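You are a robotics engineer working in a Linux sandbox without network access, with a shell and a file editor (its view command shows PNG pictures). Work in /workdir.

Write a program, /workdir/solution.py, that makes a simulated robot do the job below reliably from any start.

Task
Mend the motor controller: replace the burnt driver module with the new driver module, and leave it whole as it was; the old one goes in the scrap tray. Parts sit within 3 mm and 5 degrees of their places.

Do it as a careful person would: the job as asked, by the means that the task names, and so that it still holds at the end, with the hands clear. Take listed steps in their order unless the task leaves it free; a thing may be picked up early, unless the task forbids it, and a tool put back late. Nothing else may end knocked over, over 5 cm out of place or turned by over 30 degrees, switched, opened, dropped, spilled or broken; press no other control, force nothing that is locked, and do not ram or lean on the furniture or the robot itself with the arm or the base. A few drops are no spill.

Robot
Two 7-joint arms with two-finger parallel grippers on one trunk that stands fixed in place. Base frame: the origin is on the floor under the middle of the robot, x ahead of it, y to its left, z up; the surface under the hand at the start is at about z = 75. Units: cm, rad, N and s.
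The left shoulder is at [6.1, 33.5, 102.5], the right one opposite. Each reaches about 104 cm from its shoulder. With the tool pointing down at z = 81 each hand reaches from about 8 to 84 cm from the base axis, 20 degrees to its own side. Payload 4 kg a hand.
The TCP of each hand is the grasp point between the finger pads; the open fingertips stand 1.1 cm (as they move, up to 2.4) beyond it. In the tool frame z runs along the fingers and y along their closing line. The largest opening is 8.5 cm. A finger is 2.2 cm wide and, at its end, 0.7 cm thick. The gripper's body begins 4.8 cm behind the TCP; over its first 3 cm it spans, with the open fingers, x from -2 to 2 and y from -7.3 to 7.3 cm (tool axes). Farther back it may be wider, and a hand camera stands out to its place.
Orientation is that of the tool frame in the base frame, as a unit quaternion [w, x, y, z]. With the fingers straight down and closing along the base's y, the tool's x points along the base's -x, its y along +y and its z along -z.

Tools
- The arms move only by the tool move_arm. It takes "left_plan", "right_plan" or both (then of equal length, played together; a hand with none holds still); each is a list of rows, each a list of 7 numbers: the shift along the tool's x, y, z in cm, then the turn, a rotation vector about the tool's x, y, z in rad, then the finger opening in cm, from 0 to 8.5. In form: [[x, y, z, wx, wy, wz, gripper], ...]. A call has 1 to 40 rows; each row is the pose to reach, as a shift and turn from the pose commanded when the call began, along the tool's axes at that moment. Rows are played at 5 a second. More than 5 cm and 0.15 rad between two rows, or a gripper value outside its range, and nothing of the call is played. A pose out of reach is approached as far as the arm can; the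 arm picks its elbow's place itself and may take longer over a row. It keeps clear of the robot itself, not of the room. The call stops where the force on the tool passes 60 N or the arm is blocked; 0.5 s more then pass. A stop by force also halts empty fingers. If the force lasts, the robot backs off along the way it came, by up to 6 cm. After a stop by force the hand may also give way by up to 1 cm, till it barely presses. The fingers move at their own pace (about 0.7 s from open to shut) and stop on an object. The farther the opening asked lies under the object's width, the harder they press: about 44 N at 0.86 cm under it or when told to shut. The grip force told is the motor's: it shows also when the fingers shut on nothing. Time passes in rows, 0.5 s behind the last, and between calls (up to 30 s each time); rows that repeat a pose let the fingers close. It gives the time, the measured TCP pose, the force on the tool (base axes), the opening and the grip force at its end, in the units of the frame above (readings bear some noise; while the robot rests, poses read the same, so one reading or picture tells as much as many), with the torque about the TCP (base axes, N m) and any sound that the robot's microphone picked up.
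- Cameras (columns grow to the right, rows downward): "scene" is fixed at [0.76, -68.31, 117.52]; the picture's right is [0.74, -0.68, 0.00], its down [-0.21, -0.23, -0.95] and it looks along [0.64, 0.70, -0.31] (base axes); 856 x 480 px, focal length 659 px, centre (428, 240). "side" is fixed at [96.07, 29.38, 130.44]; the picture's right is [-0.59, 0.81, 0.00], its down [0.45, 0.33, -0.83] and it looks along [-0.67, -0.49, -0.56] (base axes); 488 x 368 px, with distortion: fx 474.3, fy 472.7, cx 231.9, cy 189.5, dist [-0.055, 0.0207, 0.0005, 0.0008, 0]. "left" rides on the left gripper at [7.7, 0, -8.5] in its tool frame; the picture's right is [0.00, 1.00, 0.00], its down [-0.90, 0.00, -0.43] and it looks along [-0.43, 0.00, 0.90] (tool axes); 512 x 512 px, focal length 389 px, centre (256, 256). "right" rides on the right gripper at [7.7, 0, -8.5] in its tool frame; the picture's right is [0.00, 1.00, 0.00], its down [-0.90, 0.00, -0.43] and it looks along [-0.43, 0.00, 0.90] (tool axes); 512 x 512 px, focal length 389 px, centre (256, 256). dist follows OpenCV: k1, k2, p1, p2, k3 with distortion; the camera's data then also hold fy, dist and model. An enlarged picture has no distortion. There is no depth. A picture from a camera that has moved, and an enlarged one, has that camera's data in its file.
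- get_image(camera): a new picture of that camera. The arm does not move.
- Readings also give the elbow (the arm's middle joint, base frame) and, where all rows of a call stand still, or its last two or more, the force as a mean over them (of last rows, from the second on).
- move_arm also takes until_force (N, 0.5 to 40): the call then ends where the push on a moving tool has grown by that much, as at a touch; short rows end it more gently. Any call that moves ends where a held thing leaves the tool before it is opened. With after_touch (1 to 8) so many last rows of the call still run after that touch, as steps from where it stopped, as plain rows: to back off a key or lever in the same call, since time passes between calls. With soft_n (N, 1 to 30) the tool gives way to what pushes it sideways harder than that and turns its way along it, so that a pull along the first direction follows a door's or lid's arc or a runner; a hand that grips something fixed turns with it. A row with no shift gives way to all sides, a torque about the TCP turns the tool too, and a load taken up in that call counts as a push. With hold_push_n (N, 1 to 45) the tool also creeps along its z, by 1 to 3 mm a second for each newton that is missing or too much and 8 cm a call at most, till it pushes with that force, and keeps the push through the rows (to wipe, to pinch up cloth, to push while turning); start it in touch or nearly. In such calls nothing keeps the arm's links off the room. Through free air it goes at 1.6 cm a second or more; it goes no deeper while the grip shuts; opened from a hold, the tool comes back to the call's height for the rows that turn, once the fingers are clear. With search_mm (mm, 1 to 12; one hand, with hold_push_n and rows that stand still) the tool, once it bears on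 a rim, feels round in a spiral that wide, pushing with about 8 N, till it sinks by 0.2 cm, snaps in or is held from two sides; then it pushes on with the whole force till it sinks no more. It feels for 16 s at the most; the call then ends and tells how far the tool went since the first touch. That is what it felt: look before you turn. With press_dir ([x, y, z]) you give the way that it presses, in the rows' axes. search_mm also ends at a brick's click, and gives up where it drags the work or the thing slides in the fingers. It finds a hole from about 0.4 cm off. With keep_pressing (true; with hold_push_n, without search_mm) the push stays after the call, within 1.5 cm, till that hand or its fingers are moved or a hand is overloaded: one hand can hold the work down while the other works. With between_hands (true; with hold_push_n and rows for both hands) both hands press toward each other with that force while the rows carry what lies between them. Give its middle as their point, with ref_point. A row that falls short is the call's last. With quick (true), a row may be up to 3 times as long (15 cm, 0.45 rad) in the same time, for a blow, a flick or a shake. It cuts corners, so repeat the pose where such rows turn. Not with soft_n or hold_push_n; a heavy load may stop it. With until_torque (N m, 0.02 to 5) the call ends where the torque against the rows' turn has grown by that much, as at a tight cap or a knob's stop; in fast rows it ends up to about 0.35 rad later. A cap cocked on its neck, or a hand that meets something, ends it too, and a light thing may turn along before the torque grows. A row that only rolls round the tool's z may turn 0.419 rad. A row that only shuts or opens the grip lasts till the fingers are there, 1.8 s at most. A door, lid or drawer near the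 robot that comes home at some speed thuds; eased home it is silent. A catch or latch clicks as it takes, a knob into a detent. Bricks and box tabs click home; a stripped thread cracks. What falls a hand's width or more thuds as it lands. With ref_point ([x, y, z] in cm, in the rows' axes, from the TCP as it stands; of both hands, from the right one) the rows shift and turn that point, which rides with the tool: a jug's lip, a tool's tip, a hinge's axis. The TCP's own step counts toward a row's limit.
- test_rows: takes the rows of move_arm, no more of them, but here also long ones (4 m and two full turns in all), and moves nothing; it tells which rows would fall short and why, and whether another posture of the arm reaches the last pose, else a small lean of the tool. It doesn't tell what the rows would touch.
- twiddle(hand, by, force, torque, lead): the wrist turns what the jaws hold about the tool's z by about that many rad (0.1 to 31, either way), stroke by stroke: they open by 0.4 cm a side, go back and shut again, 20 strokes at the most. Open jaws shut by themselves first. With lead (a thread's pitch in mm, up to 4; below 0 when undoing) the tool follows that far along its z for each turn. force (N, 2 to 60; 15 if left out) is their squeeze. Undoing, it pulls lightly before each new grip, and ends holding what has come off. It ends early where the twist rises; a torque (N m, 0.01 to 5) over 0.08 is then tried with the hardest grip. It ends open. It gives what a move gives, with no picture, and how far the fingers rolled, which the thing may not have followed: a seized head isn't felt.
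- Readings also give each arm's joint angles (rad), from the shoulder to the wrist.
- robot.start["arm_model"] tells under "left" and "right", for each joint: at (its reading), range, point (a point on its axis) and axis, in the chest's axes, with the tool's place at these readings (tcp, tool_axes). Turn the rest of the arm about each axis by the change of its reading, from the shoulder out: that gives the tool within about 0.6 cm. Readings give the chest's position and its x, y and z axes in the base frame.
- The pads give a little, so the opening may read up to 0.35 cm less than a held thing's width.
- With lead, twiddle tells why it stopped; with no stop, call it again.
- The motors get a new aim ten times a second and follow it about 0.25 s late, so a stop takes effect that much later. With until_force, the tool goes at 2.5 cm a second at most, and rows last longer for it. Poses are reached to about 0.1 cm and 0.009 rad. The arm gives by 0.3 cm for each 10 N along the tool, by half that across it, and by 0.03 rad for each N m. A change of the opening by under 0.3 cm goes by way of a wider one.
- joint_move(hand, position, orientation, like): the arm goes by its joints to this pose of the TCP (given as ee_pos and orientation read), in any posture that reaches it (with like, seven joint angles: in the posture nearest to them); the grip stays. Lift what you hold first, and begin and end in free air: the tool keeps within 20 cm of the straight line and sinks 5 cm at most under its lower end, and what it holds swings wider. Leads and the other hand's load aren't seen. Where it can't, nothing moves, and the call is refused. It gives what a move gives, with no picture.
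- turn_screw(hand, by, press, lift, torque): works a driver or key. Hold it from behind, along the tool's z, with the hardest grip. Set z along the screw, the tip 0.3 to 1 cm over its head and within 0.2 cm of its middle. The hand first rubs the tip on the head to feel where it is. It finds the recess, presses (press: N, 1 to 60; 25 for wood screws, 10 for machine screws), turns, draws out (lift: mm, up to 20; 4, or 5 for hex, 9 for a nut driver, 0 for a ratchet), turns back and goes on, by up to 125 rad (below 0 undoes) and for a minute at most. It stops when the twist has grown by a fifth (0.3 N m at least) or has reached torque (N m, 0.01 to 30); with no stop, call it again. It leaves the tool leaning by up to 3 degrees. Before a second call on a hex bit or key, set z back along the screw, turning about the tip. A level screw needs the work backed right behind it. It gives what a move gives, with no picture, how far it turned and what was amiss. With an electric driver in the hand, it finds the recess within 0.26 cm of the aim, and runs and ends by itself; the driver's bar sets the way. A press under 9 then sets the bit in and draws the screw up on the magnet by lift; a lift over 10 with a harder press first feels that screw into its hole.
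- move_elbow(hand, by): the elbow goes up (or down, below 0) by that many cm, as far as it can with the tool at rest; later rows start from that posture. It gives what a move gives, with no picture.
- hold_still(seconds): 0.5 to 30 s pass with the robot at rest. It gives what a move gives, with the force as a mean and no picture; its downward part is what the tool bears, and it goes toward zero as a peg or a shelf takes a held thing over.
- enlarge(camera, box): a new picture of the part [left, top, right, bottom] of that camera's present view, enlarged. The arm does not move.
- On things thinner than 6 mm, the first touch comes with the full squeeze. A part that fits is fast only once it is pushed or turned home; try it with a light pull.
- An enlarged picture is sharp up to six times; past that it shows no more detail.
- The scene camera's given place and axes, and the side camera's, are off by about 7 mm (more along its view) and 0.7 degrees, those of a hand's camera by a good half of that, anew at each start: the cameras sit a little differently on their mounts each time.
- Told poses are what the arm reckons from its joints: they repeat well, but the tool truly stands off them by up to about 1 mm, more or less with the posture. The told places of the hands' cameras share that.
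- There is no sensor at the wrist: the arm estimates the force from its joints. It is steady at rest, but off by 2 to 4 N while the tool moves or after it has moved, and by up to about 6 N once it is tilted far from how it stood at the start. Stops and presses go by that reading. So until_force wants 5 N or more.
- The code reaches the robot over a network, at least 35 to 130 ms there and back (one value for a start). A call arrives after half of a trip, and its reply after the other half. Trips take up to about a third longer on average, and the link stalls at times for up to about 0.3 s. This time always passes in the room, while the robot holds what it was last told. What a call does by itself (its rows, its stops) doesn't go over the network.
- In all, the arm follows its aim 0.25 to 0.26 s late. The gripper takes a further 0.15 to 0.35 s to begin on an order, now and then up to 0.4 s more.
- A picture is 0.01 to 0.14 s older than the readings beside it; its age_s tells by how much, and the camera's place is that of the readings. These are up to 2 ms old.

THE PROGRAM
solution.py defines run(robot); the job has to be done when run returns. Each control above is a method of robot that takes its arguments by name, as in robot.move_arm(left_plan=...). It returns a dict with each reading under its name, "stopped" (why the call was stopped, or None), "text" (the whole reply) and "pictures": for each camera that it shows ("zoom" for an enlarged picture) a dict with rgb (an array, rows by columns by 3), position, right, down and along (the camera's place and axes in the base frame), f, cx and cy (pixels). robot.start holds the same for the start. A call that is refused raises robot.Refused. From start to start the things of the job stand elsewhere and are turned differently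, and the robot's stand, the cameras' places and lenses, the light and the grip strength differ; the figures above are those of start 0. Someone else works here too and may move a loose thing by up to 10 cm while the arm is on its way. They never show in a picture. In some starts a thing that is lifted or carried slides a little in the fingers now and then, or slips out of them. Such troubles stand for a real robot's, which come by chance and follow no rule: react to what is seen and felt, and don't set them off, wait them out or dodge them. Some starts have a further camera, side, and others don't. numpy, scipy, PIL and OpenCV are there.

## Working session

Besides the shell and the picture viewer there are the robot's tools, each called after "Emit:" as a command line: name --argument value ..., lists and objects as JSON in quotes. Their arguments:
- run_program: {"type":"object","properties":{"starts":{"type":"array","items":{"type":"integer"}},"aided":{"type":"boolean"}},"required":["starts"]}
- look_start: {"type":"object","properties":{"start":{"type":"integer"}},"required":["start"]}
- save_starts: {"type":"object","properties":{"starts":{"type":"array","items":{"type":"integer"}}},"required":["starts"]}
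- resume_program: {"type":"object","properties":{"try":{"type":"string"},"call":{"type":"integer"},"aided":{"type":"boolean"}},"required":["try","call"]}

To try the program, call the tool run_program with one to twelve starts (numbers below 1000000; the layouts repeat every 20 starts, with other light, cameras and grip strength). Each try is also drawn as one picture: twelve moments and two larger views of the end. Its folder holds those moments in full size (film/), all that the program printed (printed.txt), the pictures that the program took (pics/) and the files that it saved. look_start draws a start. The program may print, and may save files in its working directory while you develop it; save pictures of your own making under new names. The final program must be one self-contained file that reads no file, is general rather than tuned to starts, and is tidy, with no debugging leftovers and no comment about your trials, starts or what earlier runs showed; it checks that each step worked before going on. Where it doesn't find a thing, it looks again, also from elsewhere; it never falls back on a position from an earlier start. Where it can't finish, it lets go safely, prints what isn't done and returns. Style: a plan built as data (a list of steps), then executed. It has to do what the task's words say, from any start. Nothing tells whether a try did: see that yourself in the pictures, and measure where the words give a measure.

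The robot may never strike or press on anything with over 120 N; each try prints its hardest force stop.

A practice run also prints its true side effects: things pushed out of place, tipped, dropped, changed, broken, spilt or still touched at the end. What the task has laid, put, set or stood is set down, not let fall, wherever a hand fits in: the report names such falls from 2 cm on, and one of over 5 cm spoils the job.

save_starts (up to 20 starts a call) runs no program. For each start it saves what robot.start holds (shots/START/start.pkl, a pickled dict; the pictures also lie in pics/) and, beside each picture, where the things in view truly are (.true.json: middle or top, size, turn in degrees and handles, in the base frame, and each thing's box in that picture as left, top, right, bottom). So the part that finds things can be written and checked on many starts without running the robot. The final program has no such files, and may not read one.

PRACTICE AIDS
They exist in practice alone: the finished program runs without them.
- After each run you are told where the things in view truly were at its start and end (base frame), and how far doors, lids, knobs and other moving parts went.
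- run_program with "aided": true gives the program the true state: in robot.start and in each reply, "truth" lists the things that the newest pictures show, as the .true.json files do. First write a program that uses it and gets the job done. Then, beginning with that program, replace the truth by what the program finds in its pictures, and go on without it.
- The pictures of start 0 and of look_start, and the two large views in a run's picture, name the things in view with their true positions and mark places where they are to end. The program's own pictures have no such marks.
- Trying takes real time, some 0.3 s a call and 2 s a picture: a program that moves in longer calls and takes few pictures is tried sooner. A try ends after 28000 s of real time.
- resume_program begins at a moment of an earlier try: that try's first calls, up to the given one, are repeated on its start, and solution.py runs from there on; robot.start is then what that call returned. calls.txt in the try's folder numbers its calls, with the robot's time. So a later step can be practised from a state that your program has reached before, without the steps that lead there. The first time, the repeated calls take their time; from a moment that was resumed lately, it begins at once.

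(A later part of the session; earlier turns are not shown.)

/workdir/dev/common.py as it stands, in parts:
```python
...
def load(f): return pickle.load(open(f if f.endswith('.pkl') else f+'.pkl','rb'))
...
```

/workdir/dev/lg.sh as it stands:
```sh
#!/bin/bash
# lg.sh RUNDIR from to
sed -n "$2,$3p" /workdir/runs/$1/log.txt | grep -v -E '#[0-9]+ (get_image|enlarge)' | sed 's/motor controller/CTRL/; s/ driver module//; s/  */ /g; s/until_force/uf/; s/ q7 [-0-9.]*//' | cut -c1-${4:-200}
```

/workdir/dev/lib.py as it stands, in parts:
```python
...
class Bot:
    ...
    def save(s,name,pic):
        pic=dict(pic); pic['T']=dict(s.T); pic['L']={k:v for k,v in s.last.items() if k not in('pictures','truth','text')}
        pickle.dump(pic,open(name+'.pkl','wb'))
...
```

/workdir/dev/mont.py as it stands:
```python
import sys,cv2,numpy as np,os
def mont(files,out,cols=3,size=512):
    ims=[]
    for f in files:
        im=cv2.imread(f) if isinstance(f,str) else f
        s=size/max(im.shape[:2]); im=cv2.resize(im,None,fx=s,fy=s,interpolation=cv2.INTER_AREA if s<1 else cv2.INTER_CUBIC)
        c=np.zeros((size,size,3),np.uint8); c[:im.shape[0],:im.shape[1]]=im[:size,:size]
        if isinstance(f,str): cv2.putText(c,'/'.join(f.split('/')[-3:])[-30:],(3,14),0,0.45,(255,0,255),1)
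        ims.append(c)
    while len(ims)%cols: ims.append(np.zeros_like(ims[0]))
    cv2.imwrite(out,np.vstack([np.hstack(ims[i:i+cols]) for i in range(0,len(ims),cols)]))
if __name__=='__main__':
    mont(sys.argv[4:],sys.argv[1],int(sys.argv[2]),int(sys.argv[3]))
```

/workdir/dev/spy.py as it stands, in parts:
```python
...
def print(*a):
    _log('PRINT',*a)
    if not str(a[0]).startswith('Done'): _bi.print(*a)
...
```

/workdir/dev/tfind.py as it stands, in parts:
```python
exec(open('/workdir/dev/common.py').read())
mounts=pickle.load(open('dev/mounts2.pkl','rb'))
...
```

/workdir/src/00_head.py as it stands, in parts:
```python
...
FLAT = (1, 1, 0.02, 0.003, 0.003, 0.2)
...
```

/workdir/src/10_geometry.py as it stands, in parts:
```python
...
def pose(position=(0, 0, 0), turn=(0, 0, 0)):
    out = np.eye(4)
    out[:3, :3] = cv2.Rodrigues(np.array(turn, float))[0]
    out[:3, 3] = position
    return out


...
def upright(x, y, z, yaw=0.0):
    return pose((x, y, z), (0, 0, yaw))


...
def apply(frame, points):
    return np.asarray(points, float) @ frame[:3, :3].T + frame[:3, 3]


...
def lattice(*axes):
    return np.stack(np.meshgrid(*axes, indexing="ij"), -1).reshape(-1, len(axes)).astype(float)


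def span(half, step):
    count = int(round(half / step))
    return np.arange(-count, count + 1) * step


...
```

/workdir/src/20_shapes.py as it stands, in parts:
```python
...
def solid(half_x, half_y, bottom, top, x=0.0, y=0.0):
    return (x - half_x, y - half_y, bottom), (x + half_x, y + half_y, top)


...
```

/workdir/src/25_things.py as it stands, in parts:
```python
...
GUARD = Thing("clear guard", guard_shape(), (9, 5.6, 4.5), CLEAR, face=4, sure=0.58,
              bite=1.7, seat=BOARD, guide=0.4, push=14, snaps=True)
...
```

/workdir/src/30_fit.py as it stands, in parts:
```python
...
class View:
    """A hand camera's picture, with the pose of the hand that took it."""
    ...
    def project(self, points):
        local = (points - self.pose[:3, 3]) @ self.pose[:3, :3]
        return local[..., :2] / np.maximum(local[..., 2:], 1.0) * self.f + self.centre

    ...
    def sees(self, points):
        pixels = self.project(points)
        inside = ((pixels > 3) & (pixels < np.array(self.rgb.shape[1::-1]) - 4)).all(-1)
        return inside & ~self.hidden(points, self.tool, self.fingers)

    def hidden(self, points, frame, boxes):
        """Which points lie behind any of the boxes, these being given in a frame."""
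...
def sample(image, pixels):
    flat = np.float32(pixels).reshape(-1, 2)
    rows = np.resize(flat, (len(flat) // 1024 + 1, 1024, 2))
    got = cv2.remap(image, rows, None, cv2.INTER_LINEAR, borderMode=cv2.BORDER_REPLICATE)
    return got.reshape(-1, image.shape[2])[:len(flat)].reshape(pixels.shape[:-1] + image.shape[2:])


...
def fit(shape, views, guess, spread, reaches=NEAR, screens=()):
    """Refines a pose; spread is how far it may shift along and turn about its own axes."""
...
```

```bash
cd /workdir && dev/lg.sh 012_start16 150 345 210
```

```text
ADVANCE new onto its seat
 #71 r 10 [-29.66 10.17 -0.06 -0. -0. -0. 8.5 ] -> [64.35, -24.69, 87.02] F [1.4, 0.5, 0.4] gap 8.49 t 117.5 
 fit_flat new ['v072', 'v073'] score 0.91 [64.25 -24.68 75.01 y102.8 t0.1] moved 0.06 0.006 err [-0.04 0.02 0.01] y-0.2 (t0)
 stands_out 1.00
CHOOSE_GRASP new onto its seat
 grasp right 3.0 True [0.00 0.00 3.06 y180.0 t180.0]
 #74 r 12 [ 0.01 -0.05 0.01 -0. -0. 1.52 4.6 ] -> [64.3, -24.69, 87.12] F [0.4, 0.1, 0.1] gap 4.59 t 121.0 
 #75 r 12 [-0.05 -0.01 0.01 -0. -0. 1.4 4.6 ] -> [64.32, -24.61, 87.09] F [0.3, 0.4, -0.4] gap 4.59 t 123.9 
 #76 r 24 [ 0.03 0.08 9.03 0. -0. -0. 4.6 ] {'uf': 7.0} -> [64.18, -24.71, 78.02] F [0.6, -0.2, 1.4] gap 4.59 t 129.3 
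 fit_flat new ['v077'] score 0.85 [64.23 -24.71 75.01 y103.3 t0.0] moved 0.04 0.009 err [-0.07 -0.01 0.01] y0.3 (t0)
 #78 r 2 [-0.04 -0.07 -0. -0. -0. -0.01 4.6 ] -> [64.3, -24.66, 78.05] F [0.3, -0.9, 0.7] gap 4.59 t 130.3 
 #79 r 2 [ 0.04 0.08 -0.01 0. -0. 0. 4.6 ] -> [64.21, -24.73, 78.03] F [0.6, -1.1, 0.6] gap 4.59 t 131.3 
 #80 r 3 [0. 0. 0. 0. 0. 0. 2.] -> [64.22, -24.73, 78.04] F [0.9, -0.5, 1.3] gap 3.0 t 133.0 
 #81 r 7 [-0.01 0. -1.2 0. 0. 0. 2. ] {'uf': 30} -> [64.21, -24.71, 79.22] F [0.9, -0.5, -1.2] gap 3.0 t 135.0 
 * new [64.2, -24.7, 77.1] 103.0 1
PUT_ON_SEAT
 #82 r 4 [-0.03 0.01 -5.55 0. 0. 0. 2. ] -> [64.19, -24.72, 84.83] F [-0.1, -0.2, -0.8] gap 3.0 t 136.3 
 * new [64.2, -24.7, 82.7] 103.0 1
 #83 r 12 [-7.61 2.31 0.08 -0.01 0. -1.52 2. ] -> [60.16, -17.95, 84.76] F [1.1, -1.3, -0.1] gap 3.0 t 139.4 
 * new [60.2, -17.9, 82.6] -170.0 1
 #84 r 12 [-2.5 -6.85 0.03 -0. 0. -1.39 2. ] -> [56.56, -11.57, 84.67] F [1.6, -0.6, -0.1] gap 2.01 t 142.3 
 * new [57.0, -11.2, 78.4] -95.0 35
PRINT Trying again: the new has slipped from the fingers.
RECOVER
 #86 r 3 [0. 0. 0. 0. 0. 0. 2.] -> [56.57, -11.56, 84.68] F [1.2, -0.7, -0.4] gap 2.01 t 143.1 stopped in row 1 (right hand): the held thing left the tool; the commanded pose is now the measured one
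 #87 r 3 [0. 0. 0. 0. 0. 0. 4.6] -> [56.57, -11.56, 84.68] F [1.3, -0.7, -0.5] gap 4.59 t 144.6 
 #88 r 3 [-0.01 0.01 -2.32 0. -0. 0. 4.6 ] -> [56.55, -11.6, 87.04] F [-0.1, -0.2, 0.2] gap 4.59 t 145.8 
 #89 r 3 [0. 0. 0. 0. 0. 0. 8.5] -> [56.54, -11.58, 87.04] F [-0.2, -0.4, 0.2] gap 8.49 t 147.5 
ADVANCE new onto its seat
 fit_flat new ['v090', 'v091'] score 0.00 [56.58 -12.36 75.00 y-97.2 t0.0] moved 0.80 0.120 err [-0.42 -1.16 -2.5 ] y-2.2 (t35)
 fit_tumbled new ['v090', 'v091'] score 0.95 [57.50 -11.20 77.56 y85.1 t33.6] moved 2.74 3.015 err [ 0.01 -0.1 -0.09] y0.1 (t35)
 #92 r 12 [ 0.01 0.04 0.03 0. 0. -1.38 8.5 ] -> [56.61, -11.6, 86.94] F [1.9, -0.9, -0.8] gap 8.49 t 154.7 
 fit_tumbled new ['v090', 'v091', 'v093', 'v094'] score 0.87 [57.51 -11.12 77.73 y85.2 t34.4] moved 2.91 3.011 err [ 0.01 -0.03 0.07] y0.2 (t35)
 stands_out 1.00
CHOOSE_GRASP new onto its seat
 grasp right 4.0 False [-0.00 0.53 3.14 y90.0 t165.0]
 #95 r 14 [ 0.2 -0.04 -0.04 -0.04 0.2 1.58 5.6 ] -> [56.38, -11.62, 86.94] F [0.3, -0.9, 0.0] gap 5.61 t 166.1 
 #96 r 14 [-0.03 -0.18 -0.02 -0.26 0.34 1.42 5.6 ] -> [56.22, -11.58, 87.06] F [-0.1, -0.7, 1.4] gap 5.61 t 169.4 
 #97 r 18 [-1.93 1.3 6.03 -0. 0. 0. 5.6 ] {'uf': 7.0} -> [56.2, -11.57, 82.5] F [-0.3, -1.0, 0.6] gap 5.61 t 172.9 stopped in row 15 (right hand): the force on the tool changed by as much as was asked; the comm
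PRINT Trying again: the fingers met something on their way to the new.
RECOVER
 #98 r 4 [ 1.33 -0.89 -4.21 0. 0. -0. 5.6 ] -> [56.18, -11.59, 87.04] F [0.8, -1.0, -0.8] gap 5.61 t 174.2 
 #99 r 3 [0. 0. 0. 0. 0. 0. 8.5] -> [56.19, -11.59, 87.04] F [0.8, -1.0, -0.6] gap 8.49 t 176.0 
ADVANCE new onto its seat
 #100 r 17 [ 0.72 -0.4 0.35 0.1 -0.4 -1.66 8.5 ] -> [56.99, -11.19, 86.98] F [-0.4, -1.2, -0.3] gap 8.49 t 179.9 
 fit_flat new ['v101', 'v102'] score 0.48 [56.87 -11.00 77.73 y-95.0 t0.0] moved 0.65 0.003 err [-0.13 0.2 0.23] y0.0 (t35)
 fit_tumbled new ['v101', 'v102'] score 0.94 [57.49 -11.22 77.55 y85.2 t33.6] moved 0.20 3.133 err [ 0.01 -0.11 -0.1 ] y0.2 (t35)
 #103 r 12 [-0.02 -0.01 -0.04 -0. 0.01 -1.38 8.5 ] -> [56.98, -11.3, 86.98] F [1.3, 0.7, 0.7] gap 8.49 t 188.3 
 fit_tumbled new ['v101', 'v102', 'v104', 'v105'] score 0.84 [57.51 -11.12 77.73 y85.2 t34.4] moved 0.00 3.141 err [ 0.01 -0.03 0.07] y0.2 (t35)
 stands_out 1.00
CHOOSE_GRASP new onto its seat
 grasp right 4.0 False [-0.00 0.53 3.14 y90.0 t165.0]
 #106 r 14 [ 0.36 -0.23 -0.01 -0.04 0.2 1.58 5.6 ] -> [56.61, -11.43, 87.04] F [-0.1, 0.4, 0.3] gap 5.61 t 202.6 
 #107 r 14 [-0.22 -0.33 -0.01 -0.26 0.34 1.42 5.6 ] -> [56.24, -11.54, 87.1] F [0.8, -0.3, 0.3] gap 5.61 t 205.9 
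 #108 r 18 [-1.96 1.32 6.06 0. -0. -0. 5.6 ] {'uf': 7.0} -> [56.2, -11.56, 82.48] F [-0.8, 0.2, 1.2] gap 5.61 t 209.3 stopped in row 14 (right hand): the force on the tool changed by as much as was asked; the c
PRINT Trying again: the fingers met something on their way to the new.
RECOVER
 #109 r 4 [ 1.34 -0.88 -4.23 -0. 0. -0. 5.6 ] -> [56.21, -11.56, 87.02] F [1.0, -0.1, 0.0] gap 5.61 t 210.6 
 #110 r 3 [0. 0. 0. 0. 0. 0. 8.5] -> [56.22, -11.55, 87.02] F [1.1, 0.0, 0.3] gap 8.49 t 212.2 
ADVANCE new onto its seat
 #111 r 17 [ 0.7 -0.37 0.32 0.11 -0.4 -1.66 8.5 ] -> [57.02, -11.22, 86.96] F [0.2, -0.8, 0.1] gap 8.49 t 216.1 
 fit_flat new ['v112', 'v113'] score 0.48 [56.87 -11.01 77.72 y-94.4 t0.0] moved 0.65 0.007 err [-0.13 0.19 0.22] y0.6 (t35)
 fit_tumbled new ['v112', 'v113'] score 0.93 [57.50 -11.19 77.56 y85.2 t33.6] moved 0.18 3.133 err [ 0.01 -0.09 -0.09] y0.2 (t35)
 #114 r 12 [-0. -0.01 -0.03 -0. -0. -1.37 8.5 ] -> [56.96, -11.33, 86.97] F [0.6, 0.1, -0.1] gap 8.49 t 224.3 
 fit_tumbled new ['v112', 'v113', 'v115', 'v116'] score 0.86 [57.51 -11.12 77.68 y85.2 t34.2] moved 0.05 3.141 err [ 0.01 -0.03 0.02] y0.2 (t35)
 stands_out 1.00
CHOOSE_GRASP new onto its seat
 grasp right 4.0 False [-0.00 0.53 3.14 y90.0 t165.0]
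 #117 r 14 [ 0.34 -0.22 -0.02 -0.04 0.2 1.58 5.6 ] -> [56.65, -11.44, 87.11] F [0.9, 0.4, -0.2] gap 5.61 t 237.8 
 #118 r 14 [-0.21 -0.32 -0.02 -0.25 0.34 1.42 5.6 ] -> [56.25, -11.51, 87.1] F [1.6, 0.1, 0.0] gap 5.61 t 241.1 
 #119 r 18 [-1.98 1.36 6.09 -0. -0. 0. 5.6 ] {'uf': 7.0} -> [56.14, -11.59, 82.49] F [1.3, -0.4, 1.9] gap 5.61 t 244.5 stopped in row 14 (right hand): the force on the tool changed by as much as was asked; the 
PRINT Trying again: the fingers met something on their way to the new.
RECOVER
 #120 r 4 [ 1.33 -0.87 -4.22 -0. 0. 0. 5.6 ] -> [56.23, -11.61, 86.98] F [0.0, 0.4, -0.5] gap 5.61 t 245.8 
 #121 r 3 [0. 0. 0. 0. 0. 0. 8.5] -> [56.22, -11.62, 86.98] F [0.0, 0.3, -0.5] gap 8.49 t 247.6 
ADVANCE new onto its seat
 #122 r 17 [ 0.7 -0.45 0.29 0.11 -0.39 -1.66 8.5 ] -> [57.01, -11.22, 87.02] F [0.4, 0.9, -0.5] gap 8.49 t 251.5 
 fit_flat new ['v123', 'v124'] score 0.50 [56.86 -11.00 77.68 y-95.1 t0.0] moved 0.66 0.004 err [-0.14 0.2 0.18] y-0.1 (t35)
 fit_tumbled new ['v123', 'v124'] score 0.93 [57.48 -11.20 77.56 y85.2 t33.5] moved 0.14 3.135 err [-0. -0.1 -0.09] y0.2 (t35)
 #125 r 12 [-0.01 -0.01 0.02 -0.01 -0.01 -1.37 8.5 ] -> [57.0, -11.25, 87.0] F [0.3, -0.1, -0.6] gap 8.49 t 261.7 
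 fit_tumbled new ['v123', 'v124', 'v126', 'v127'] score 0.83 [57.50 -11.14 77.70 y85.2 t34.4] moved 0.03 3.141 err [ 0. -0.04 0.05] y0.2 (t35)
 stands_out 1.00
CHOOSE_GRASP new onto its seat
 grasp right 3.0 False [-0.57 0.02 3.28 y-180.0 t165.0]
 #128 r 18 [ 1.25 0.01 -0.01 -0.41 -0.46 1.54 4.6 ] -> [55.82, -10.97, 87.03] F [0.0, -1.2, 0.3] gap 4.59 t 279.3 
 #129 r 18 [ 0.14 -3.5 5.48 0. -0. -0. 4.6 ] {'uf': 7.0} -> [55.69, -11.0, 80.44] F [-0.4, 0.1, 1.3] gap 4.59 t 283.4 
 fit in follow new score 0.87 moved 0.06 0.005
 #131 r 2 [ 0.09 0.04 -0.06 -0. -0.01 0. 4.6 ] -> [55.8, -11.01, 80.56] F [-0.7, 0.4, 0.8] gap 4.59 t 284.5 
 #132 r 2 [ 0.09 -0.09 -0.02 0. 0. 0.01 4.6 ] -> [55.68, -10.84, 80.55] F [-1.6, -0.3, 0.3] gap 4.59 t 285.5 
 #133 r 2 [-0.05 0.05 0.06 -0. 0. -0.01 4.6 ] -> [55.7, -10.92, 80.53] F [-1.6, -0.1, 0.4] gap 4.59 t 286.4 
 #134 r 3 [0. 0. 0. 0. 0. 0. 2.] -> [55.69, -10.87, 80.62] F [-2.3, 0.4, 2.3] gap 3.0 t 288.0 
 #135 r 7 [-0.04 0.64 -1.02 0. -0. 0. 2. ] {'uf': 30} -> [55.75, -10.92, 81.68] F [0.1, -0.2, -2.0] gap 3.0 t 289.9 
 * new [57.1, -11.3, 79.5] -94.0 35
PUT_ON_BENCH
 #136 r 4 [-0.14 2.13 -3.4 0. -0. 0. 2. ] -> [55.7, -10.86, 85.73] F [0.7, -0.2, -0.8] gap 3.0 t 291.4 
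 * new [57.0, -11.3, 83.5] -94.0 35
 #137 r 9 [-1.09 11.81 7.48 0.54 -0.2 -0.15 2. ] -> [69.09, -15.11, 85.69] F [-1.3, 0.0, -0.7] gap 3.0 t 293.8 
 * new [69.0, -15.8, 83.2] -98.0 1
 fit_held new v138 score 0.91 [69.04 -15.73 82.41 y-98.5 t1.9] moved 0.07 0.028 err [0.03 0.04 0.11] y-0.5 (t1)
 #139 r 16 [ 1.76 -0.07 5.66 -0. -0.03 -0.01 2. ] {'uf': 7.0} -> [69.06, -14.85, 79.77] F [0.0, 0.8, 1.1] gap 3.0 t 297.9 
 * new [69.0, -15.6, 77.3] -97.0 1
 fit_held new v140 score 0.85 [69.00 -15.54 76.46 y-97.8 t0.1] moved 0.01 0.003 err [-0. 0.06 0.06] y-0.8 (t1)
 #141 r 26 [ 0.84 0. 2.84 0. -0. 0. 2. ] {'uf': 7.0} -> [69.16, -14.78, 78.41] F [0.0, -0.1, 1.1] gap 3.0 t 302.1 stopped in row 17 (right hand): the force on the tool changed by as much as was asked; the comma
 * new [69.1, -15.6, 75.9] -97.0 1
 #142 r 3 [0. 0. 0. 0. 0. 0. 4.6] -> [69.16, -14.78, 78.41] F [-0.2, 0.0, 0.6] gap 4.59 t 303.6 
 #143 r 6 [-2.46 0.01 -8.23 0. 0. -0. 4.6 ] -> [69.09, -14.73, 86.97] F [0.6, -1.2, 0.1] gap 4.59 t 305.4 
 #144 r 3 [0. 0. 0. 0. 0. 0. 8.5] -> [69.1, -14.74, 86.97] F [0.8, -0.9, 0.2] gap 8.49 t 307.1 
ADVANCE new onto its seat
 #145 r 5 [-0.8 0. 0.2 -0.02 0.29 -0.12 8.5 ] -> [68.96, -15.65, 87.05] F [0.2, 0.0, 0.4] gap 8.49 t 308.7 
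 fit_flat new ['v146', 'v147'] score 0.94 [69.01 -15.60 75.01 y-97.6 t0.2] moved 0.04 0.005 err [0.02 0. 0.01] y-0.6 (t0)
 stands_out 1.00
CHOOSE_GRASP new onto its seat
 grasp right 3.0 True [-0.00 0.00 3.06 y180.0 t180.0]
 #148 r 3 [0.06 0.05 0.06 0. 0. 0.13 4.6 ] -> [69.02, -15.53, 86.93] F [0.1, -0.9, 0.2] gap 4.59 t 310.4 
 #149 r 24 [-0.08 0.02 8.87 -0. -0. 0.01 4.6 ] {'uf': 7.0} -> [69.05, -15.59, 78.05] F [-0.1, 0.6, -0.3] gap 4.59 t 315.8 
 fit_flat new ['v150'] score 0.97 [69.05 -15.59 74.99 y-97.2 t0.0] moved 0.04 0.008 err [ 0.05 0.01 -0.01] y-0.2 (t0)
 #151 r 2 [ 0.01 -0.01 -0.02 -0. -0. -0.01 4.6 ] -> [69.05, -15.58, 78.08] F [-0.4, -0.1, -0.6] gap 4.59 t 316.9 
 #152 r 2 [-0.01 -0. 0.03 0. 0.01 -0. 4.6 ] -> [69.06, -15.59, 78.08] F [-1.0, -0.5, -0.1] gap 4.59 t 317.8 
 #153 r 2 [ 0. -0.02 0.03 -0. -0. 0.01 4.6 ] -> [69.05, -15.67, 78.02] F [-0.7, -0.7, -0.1] gap 4.59 t 318.8 
 #154 r 3 [0. 0. 0. 0. 0. 0. 2.] -> [69.05, -15.66, 78.02] F [-0.6, -1.3, -0.4] gap 3.0 t 320.5 
 #155 r 7 [ 0.01 0.01 -1.2 0. -0. 0. 2. ] {'uf': 30} -> [69.04, -15.66, 79.2] F [-0.3, 0.0, -2.6] gap 3.0 t 322.5 
 * new [69.1, -15.6, 77.1] -97.0 1
PUT_ON_SEAT
 #156 r 4 [ 0.03 0.03 -5.58 0. -0. 0. 2. ] -> [69.03, -15.55, 84.75] F [0.7, 0.1, -0.7] gap 3.0 t 323.8 
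 * new [69.0, -15.5, 82.6] -97.0 0
 #157 r 8 [ 2.37 -12.94 -0.06 0. -0. -0.13 2. ] -> [56.51, -11.64, 84.83] F [0.1, -1.2, -1.0] gap 3.0 t 326.0 
 * new [56.5, -11.6, 82.7] -90.0 1
 fit_held new v158 score 0.92 [56.53 -11.61 81.79 y-90.0 t0.2] moved 0.02 0.001 err [ 0.03 -0.01 -0.01] y-0.0 (t1)
 fit_flat CTRL ['v158'] score 1.00 [56.43 -11.59 75.00 y-90.1 t0.1] moved 0.08 0.001 err [0.03 0.02 0. ] y-0.1 (t0)
 #159 r 9 [ 0.02 -0.1 2.89 -0. 0. 0. 2. ] {'uf': 7.0} -> [56.39, -11.64, 81.93] F [0.5, -0.8, 1.5] gap 3.0 t 329.0 
 * new [56.4, -11.6, 79.8] -90.0 1
 fit_held new v160 score 1.00 [56.42 -13.10 78.54 y-90.1 t30.0] moved 1.53 0.520 err [ 0.02 -1.05 -0.48] y-0.1 (t1)
 fit_flat CTRL ['v160'] score 0.93 [56.45 -11.59 75.00 y-90.1 t0.1] moved 0.02 0.001 err [0.05 0.01 0. ] y-0.1 (t0)
 #161 r 6 [-0.4 0.02 0.36 -0. 0.52 -0. 2. ] -> [56.44, -11.99, 81.57] F [1.4, -0.5, 0.4] gap 2.79 t 331.4 
 * new [56.4, -11.0, 78.2] -89.0 11
 #162 r 2 [-0.01 0.01 -0.03 0. -0.01 0. 2. ] -> [56.43, -12.0, 81.57] F [1.2, -0.7, 0.0] gap 2.01 t 332.5 stopped in row 2 (right hand): the held thing left the tool; the commanded pose is now the measured one
 #163 r 2 [-0. 0.02 -0.03 0. -0.01 0. 2. ] -> [56.44, -12.0, 81.57] F [1.3, -0.6, 0.1] gap 2.01 t 333.4 
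 #164 r 22 [-1.25 -0.01 2.14 0. 0. 0. 2. ] {'uf': 7.0} -> [56.46, -12.01, 81.53] F [0.4, -1.2, 1.3] gap 2.01 t 335.1 stopped in row 5 (right hand): the force on the tool changed by as much as was asked; the com
PRINT Trying again: the new has slipped from the fingers.
RECOVER
 #166 r 3 [0. 0. 0. 0. 0. 0. 2.] -> [56.47, -12.0, 81.53] F [0.5, -1.0, 0.6] gap 2.01 t 336.3 
 #167 r 3 [0. 0. 0. 0. 0. 0. 4.6] -> [56.47, -12.0, 81.53] F [0.4, -0.5, -0.4] gap 4.59 t 338.0 
 #168 r 4 [ 2.72 -0.02 -4.75 0. 0. -0. 4.6 ] -> [56.38, -12.0, 86.99] F [0.9, -0.4, -0.3] gap 4.59 t 339.4 
 #169 r 3 [0. 0. 0. 0. 0. 0. 8.5] -> [56.38, -12.0, 86.99] F [0.7, -0.4, -0.4] gap 8.49 t 341.1 
ADVANCE new onto its seat
 #170 r 6 [ 0.38 0.1 0.2 -0. -0.52 -0. 8.5 ] -> [56.58, -11.54, 86.99] F [0.3, -1.0, 0.2] gap 8.49 t 342.9 
 fit_flat new ['v171', 'v172'] score 0.00 [56.48 -12.17 75.00 y-93.6 t0.0] moved 0.60 0.060 err [ 0.08 -1.17 -2.3 ] y-4.6 (t11)
 fit_tumbled new ['v171', 'v172'] score 0.97 [56.42 -10.78 77.36 y91.1 t10.4] moved 2.49 3.120 err [0.02 0.06 0.05] y0.1 (t11)
 #173 r 12 [-0.02 -0.1 -0. 0. -0. -1.37 8.5 ] -> [56.42, -11.65, 86.96] F [0.3, -0.3, 0.0] gap 8.49 t 351.9 
 fit_tumbled new ['v171', 'v172', 'v174', 'v175'] score 0.97 [56.44 -10.80 77.31 y91.1 t10.4] moved 2.43 3.121 err [ 0.02 0.04 -0.01] y0.1 (t11)
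 stands_out 1.00
CHOOSE_GRASP new onto its seat
 grasp right 3.0 True [0.00 -0.00 3.06 y180.0 t180.0]
 #176 r 13 [ 0.07 0.28 -0.04 -0.14 0.14 1.35 4.6 ] -> [56.47, -11.34, 87.02] F [0.1, -1.2, 0.4] gap 4.59 t 369.0 
 #177 r 18 [-1.2 -0.2 6.6 0. 0. -0. 4.6] {'uf': 7.0} -> [56.36, -11.35, 80.29] F [1.0, 0.0, 1.2] gap 4.59 t 373.1 
 fit in follow new score 0.92 moved 0.04 0.016
 #179 r 2 [-0.02 0.08 -0.01 0.01 -0. 0.01 4.6 ] -> [56.39, -11.38, 80.37] F [0.7, 0.4, -0.1] gap 4.59 t 374.2 
 #180 r 2 [ 0.01 0.04 0.09 0. -0. 0. 4.6 ] -> [56.43, -11.34, 80.21] F [0.2, 0.0, 0.5] gap 4.59 t 375.1 
 #181 r 2 [ 0. 0. -0.07 -0. 0. -0.01 4.6 ] -> [56.43, -11.33, 80.35] F [0.2, -0.5, -0.2] gap 4.59 t 376.1 
 #182 r 3 [0. 0. 0. 0. 0. 0. 2.] -> [56.43, -11.33, 80.35] F [0.3, -0.7, -0.3] gap 3.0 t 377.8 
 #183 r 7 [ 0.21 -0. -1.18 -0. -0. -0. 2. ] {'uf': 30} -> [56.45, -11.33, 81.47] F [0.9, -0.5, -1.7] gap 3.0 t 379.8 
 * new [56.4, -11.0, 79.3] -89.0 11
```

```bash
cd /workdir && cat dev/common.py; cat > /tmp/v.py <<'E'
import sys,pickle,numpy as np
from PIL import Image
d=sys.argv[1]; ims=[]
for n in sys.argv[2:]:
    p=pickle.load(open(f'/workdir/runs/{d}/{n}.pkl','rb')); ims.append(Image.fromarray(np.uint8(p['args'][0]['rgb'])).resize((512,512)))
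W=Image.new('RGB',(512*min(len(ims),3),512*((len(ims)+2)//3)))
for i,m in enumerate(ims): W.paste(m,(512*(i%3),512*(i//3)))
W.save('/tmp/v.png')
E
cp /tmp/v.py dev/v.py; python dev/v.py 012_start16 v158 v160 v165
```

```text
import glob,pickle,sys,os,time
import numpy as np
np.set_printoptions(precision=3,suppress=True,linewidth=190)
for _f in sorted(glob.glob('/workdir/src/*.py')): exec(compile(open(_f).read(),_f,'exec'))
def load(f): return pickle.load(open(f if f.endswith('.pkl') else f+'.pkl','rb'))
def handof(p):
    return min(('left','right'),key=lambda h:norm(np.array(p['L'][h+'_ee_pos'])-p['position']))
def mkview(f,mounts=None):
    p=load(f); h=handof(p); q=p['L'][h+'_orientation']
    tool=pose(p['L'][h+'_ee_pos'],Rotation.from_quat(q[1:]+q[:1]).as_rotvec())
    v=View(p,np.eye(4) if mounts is None else mounts[h],tool,p['L'][h+'_finger_gap']); v.T=p['T']; v.h=h; v.name=f
    return v
def tpose(v,n):
    t=v.T[n]; c=list(t['centre'])
    if n=='motor controller': c[2]=76.85
    return upright(*c,np.radians(t['yaw']))
def draw(v,items,k=2,reach=0.1,text=''):
    im=cv2.resize(np.clip(v.rgb[:,:,::-1],0,255).astype(np.uint8),None,fx=k,fy=k,interpolation=cv2.INTER_CUBIC)
    for sh,fr,*scr in items:
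        P,N,F,W=match_edges(v,sh,fr,reach,scr[0] if scr else ())
        U=v.project(apply(fr,P))
        for u,f,w in zip(U,F,W):
            ok=w>0.5 and norm(u-f)<max(0.9,0.03*v.scale(fr[:3,3]))
            cv2.circle(im,tuple(np.round(((u+.5)*k-.5)*8).astype(int).tolist()),10,(0,255,0) if ok else (0,0,255),-1,cv2.LINE_AA,3)
    cv2.putText(im,v.name[-28:]+' '+text,(3,22),0,0.4*k,(255,0,255),2)
    return im
sys.path.insert(0,'/workdir/dev')
from mont import mont
import json
def startviews(k):
    S=pickle.load(open(f'/workdir/shots/{k}/start.pkl','rb')); T={}
    for f in glob.glob(f'/workdir/shots/{k}/pics/*.true.json'):
        t=json.load(open(f)); t=t if isinstance(t,list) else t['things']
        for x in t: T[x['name']]=x
    out=[]
    for h in('left','right'):
        q=S[h+'_orientation']; tool=pose(S[h+'_ee_pos'],Rotation.from_quat(list(q[1:])+list(q[:1])).as_rotvec())
        v=View(S['pictures'][h],np.eye(4),tool,8.5); v.T=T; v.h=h; v.name=f'shot{k}{h}'; out.append(v)
    return out
```

View /tmp/v.png

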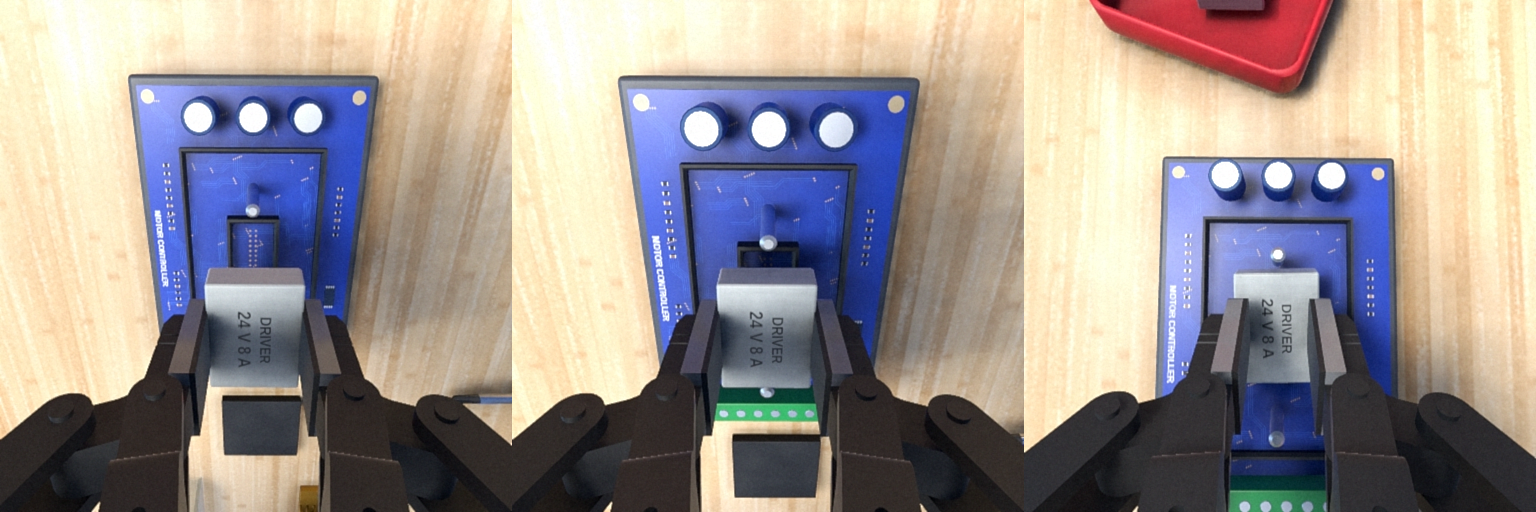

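```bash
cd /workdir && grep -n "fit_flat clear" runs/012_start{0,1,10,13}/log.txt | cut -c1-90; python - <<'E'
import pickle,numpy as np
from PIL import Image
import re
L=[('012_start14','v133'),('012_start14','v134'),('012_start14','v138')]
for d in ('012_start0',):
    t=open(f'/workdir/runs/{d}/log.txt').read()
    m=re.findall(r"fit_flat clear guard \[(.*?)\]",t)
    L+=[(d,v) for v in re.findall(r'v\d+',m[-2]+m[-1])]
W=Image.new('RGB',(512*3,1024))
for i,(d,n) in enumerate(L[:6]):
    p=pickle.load(open(f'/workdir/runs/{d}/{n}.pkl','rb')); W.paste(Image.fromarray(np.uint8(p['args'][0]['rgb'])).resize((512,512)),(512*(i%3),512*(i//3)))
W.save('/tmp/v.png')
E
```

```text
runs/012_start0/log.txt:62:  fit_flat clear guard ['v035', 'v036'] score 0.78 [42.53 -27.5
runs/012_start0/log.txt:283:  fit_flat clear guard ['v146', 'v147'] score 0.21 [40.93 -26.
runs/012_start0/log.txt:291:  fit_flat clear guard ['v151', 'v152'] score 0.79 [41.31 -35.
runs/012_start0/log.txt:296:  fit_flat clear guard ['v154'] score 0.62 [41.27 -35.85 74.99
runs/012_start1/log.txt:58:  fit_flat clear guard ['v031', 'v032'] score 0.73 [42.51 -22.9
runs/012_start1/log.txt:317:  fit_flat clear guard ['v156', 'v157'] score 0.73 [42.53 -22.
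runs/012_start1/log.txt:322:  fit_flat clear guard ['v159'] score 0.70 [42.50 -22.91 75.04
runs/012_start10/log.txt:63:  fit_flat clear guard ['v034', 'v035'] score 0.76 [59.90 -4.5
runs/012_start10/log.txt:268:  fit_flat clear guard ['v124', 'v125'] score 0.75 [59.90 -4.
runs/012_start10/log.txt:280:  fit_flat clear guard ['v129', 'v130'] score 0.33 [61.46 -4.
runs/012_start10/log.txt:288:  fit_flat clear guard ['v134', 'v135'] score 0.74 [67.53 -3.
runs/012_start10/log.txt:294:  fit_flat clear guard ['v138'] score 0.67 [67.55 -3.64 75.01
runs/012_start13/log.txt:63:  fit_flat clear guard ['v034', 'v035'] score 0.75 [37.07 -12.
runs/012_start13/log.txt:267:  fit_flat clear guard ['v141', 'v142'] score 0.74 [37.06 -12
runs/012_start13/log.txt:272:  fit_flat clear guard ['v144'] score 0.69 [37.06 -12.58 75.0
```

View /tmp/v.png

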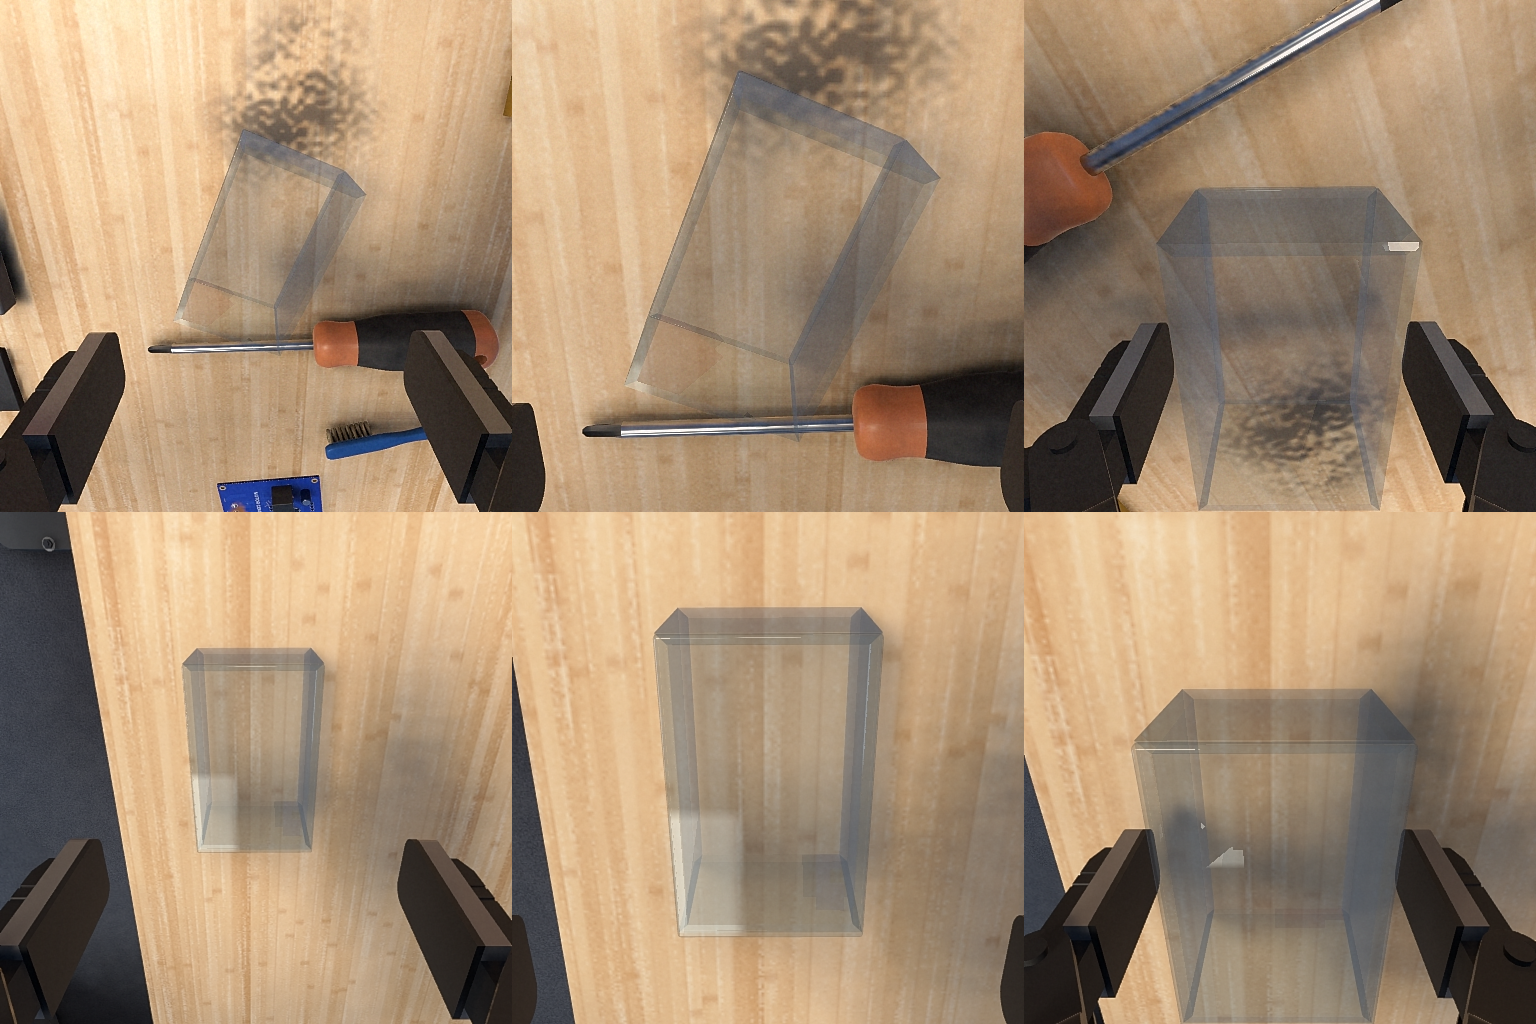

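```bash
cd /workdir && cat >> dev/common.py <<'E'
def vload(d,n):
    p=pickle.load(open(f'/workdir/runs/{d}/{n}.pkl','rb')); v=View(*p['args']); v.T=p['T']; v.name=d+n; return v
E
cat > /tmp/lid.py <<'E'
exec(open('/workdir/dev/common.py').read())
import re
OVER=pose((0,0,4.5),(math.pi,0,0))
slabs=np.array([solid(4.5, 2.8, 4.25, 4.5)]+[s for side in (-1,1) for s in (solid(4.5, 0.125, 0, 4.5, y=2.675 * side), solid(0.125, 2.8, 0, 4.5, x=4.375 * side))])
def lid(views,frame,k=3,ch=(1,1,0)):
    across=span(12,0.15)
    cells=lattice(across,across,[0])+(*apply(frame,GUARD.middle)[:2],apply(frame,GUARD.corners)[:,2].min()-0.1)
    rows=[]
    for view in views:
        walls=sum(view.hidden(cells,frame,[s]) for s in slabs[1:])
        m=np.column_stack([walls,view.hidden(cells,frame,slabs[:1]),view.hidden(cells,frame@OVER,slabs[:1]),sample(view.tints,view.project(cells))@ch])
        m[~view.sees(cells)]=np.nan
        m=m.reshape(len(across),-1,4)
        rows+=[(m[k:]-m[:-k]).reshape(-1,4),(m[:,k:]-m[:,:-k]).reshape(-1,4)]
    r=np.nan_to_num(np.concatenate(rows))
    return np.linalg.lstsq(r[:,:3],np.clip(r[:,3],-.3,.3),rcond=None)[0]
for d in sorted(glob.glob('/workdir/runs/01[012]_*')):
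    d=d.split('/')[-1]
    for m in re.finditer(r"fit_flat clear guard \[(.*?)\] score (\S+) \[(\S+) (\S+) (\S+) y(\S+)",open(f'/workdir/runs/{d}/log.txt').read()):
        vs=re.findall(r'v\d+',m[1])
        if float(m[2])<0.55 or len(vs)<2: continue
        V=[vload(d,n) for n in vs]; fr=upright(float(m[3]),float(m[4]),float(m[5]),np.radians(float(m[6])))
        print(d,vs[0],V[0].T['clear guard']['tilt'],lid(V,fr),lid(V,fr,5),'edge up %.2f down %.2f'%(fit(GUARD.shape,V,fr,FLAT)[1],fit(GUARD.shape,V,fr@OVER,FLAT)[1]))
E
python /tmp/lid.py
```

```text
010_start9 v035 0 [-0.081 -0.053  0.003] [-0.089 -0.076 -0.004] edge up 0.76 down 0.76
010_start9 v172 0 [-0.083 -0.057  0.   ] [-0.093 -0.078 -0.009] edge up 0.79 down 0.77
011_start2 v032 0 [-0.083 -0.062  0.002] [-0.089 -0.06  -0.011] edge up 0.75 down 0.75
011_start2 v135 0 [-0.081 -0.065  0.004] [-0.087 -0.063 -0.007] edge up 0.77 down 0.75
011_start3 v053 0 [-0.099 -0.052 -0.023] [-0.11  -0.075 -0.04 ] edge up 0.73 down 0.66
011_start3 v141 0 [-0.102 -0.054 -0.025] [-0.112 -0.074 -0.038] edge up 0.77 down 0.69
011_start4 v033 0 [-0.099 -0.089  0.004] [-0.107 -0.089 -0.018] edge up 0.74 down 0.69
011_start4 v140 0 [-0.098 -0.091  0.002] [-0.107 -0.092 -0.018] edge up 0.75 down 0.69
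011_start6 v032 0 [-0.093 -0.073  0.006] [-0.103 -0.074 -0.008] edge up 0.78 down 0.75
011_start6 v147 0 [-0.091 -0.069  0.007] [-0.102 -0.072 -0.007] edge up 0.77 down 0.78
011_start7 v039 0 [-0.086 -0.082  0.003] [-0.098 -0.094 -0.013] edge up 0.73 down 0.74
011_start7 v209 0 [-0.086 -0.084  0.002] [-0.098 -0.095 -0.014] edge up 0.70 down 0.73
011_start8 v035 0 [-0.087 -0.068 -0.   ] [-0.098 -0.083 -0.019] edge up 0.78 down 0.75
011_start8 v126 0 [-0.088 -0.058  0.   ] [-0.098 -0.076 -0.019] edge up 0.78 down 0.74
012_start0 v035 0 [-0.111 -0.05   0.005] [-0.123 -0.065 -0.012] edge up 0.77 down 0.75
012_start0 v151 0 [-0.113 -0.047  0.006] [-0.124 -0.074 -0.019] edge up 0.79 down 0.75
012_start1 v031 0 [-0.101 -0.069 -0.004] [-0.113 -0.083 -0.011] edge up 0.73 down 0.72
012_start1 v156 0 [-0.1   -0.073 -0.003] [-0.111 -0.086 -0.011] edge up 0.73 down 0.71
012_start10 v034 0 [-0.085 -0.018  0.01 ] [-0.086 -0.03  -0.004] edge up 0.77 down 0.73
012_start10 v124 0 [-0.078 -0.014  0.019] [-0.076 -0.024  0.008] edge up 0.76 down 0.73
012_start10 v134 0 [-0.088 -0.054 -0.011] [-0.099 -0.059 -0.016] edge up 0.75 down 0.69
012_start13 v034 0 [-0.104 -0.07  -0.   ] [-0.115 -0.078 -0.016] edge up 0.73 down 0.70
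012_start13 v141 0 [-0.103 -0.066  0.003] [-0.115 -0.079 -0.022] edge up 0.73 down 0.71
012_start14 v038 180 [-0.1    0.023 -0.071] [-0.114  0.033 -0.079] edge up 0.62 down 0.68
012_start14 v133 180 [-0.097  0.02  -0.075] [-0.112  0.03  -0.082] edge up 0.71 down 0.70
012_start15 v035 0 [-0.104 -0.065  0.004] [-0.114 -0.075 -0.016] edge up 0.78 down 0.77
012_start15 v125 0 [-0.102 -0.055  0.006] [-0.112 -0.07  -0.014] edge up 0.76 down 0.76
012_start16 v034 0 [-0.089 -0.037 -0.001] [-0.098 -0.066 -0.019] edge up 0.76 down 0.73
012_start16 v217 0 [-0.094 -0.035 -0.005] [-0.104 -0.064 -0.026] edge up 0.72 down 0.71
012_start7 v036 0 [-0.088 -0.081  0.004] [-0.1   -0.093 -0.009] edge up 0.74 down 0.74
012_start7 v136 0 [-0.087 -0.084  0.005] [-0.1   -0.094 -0.008] edge up 0.75 down 0.73
```

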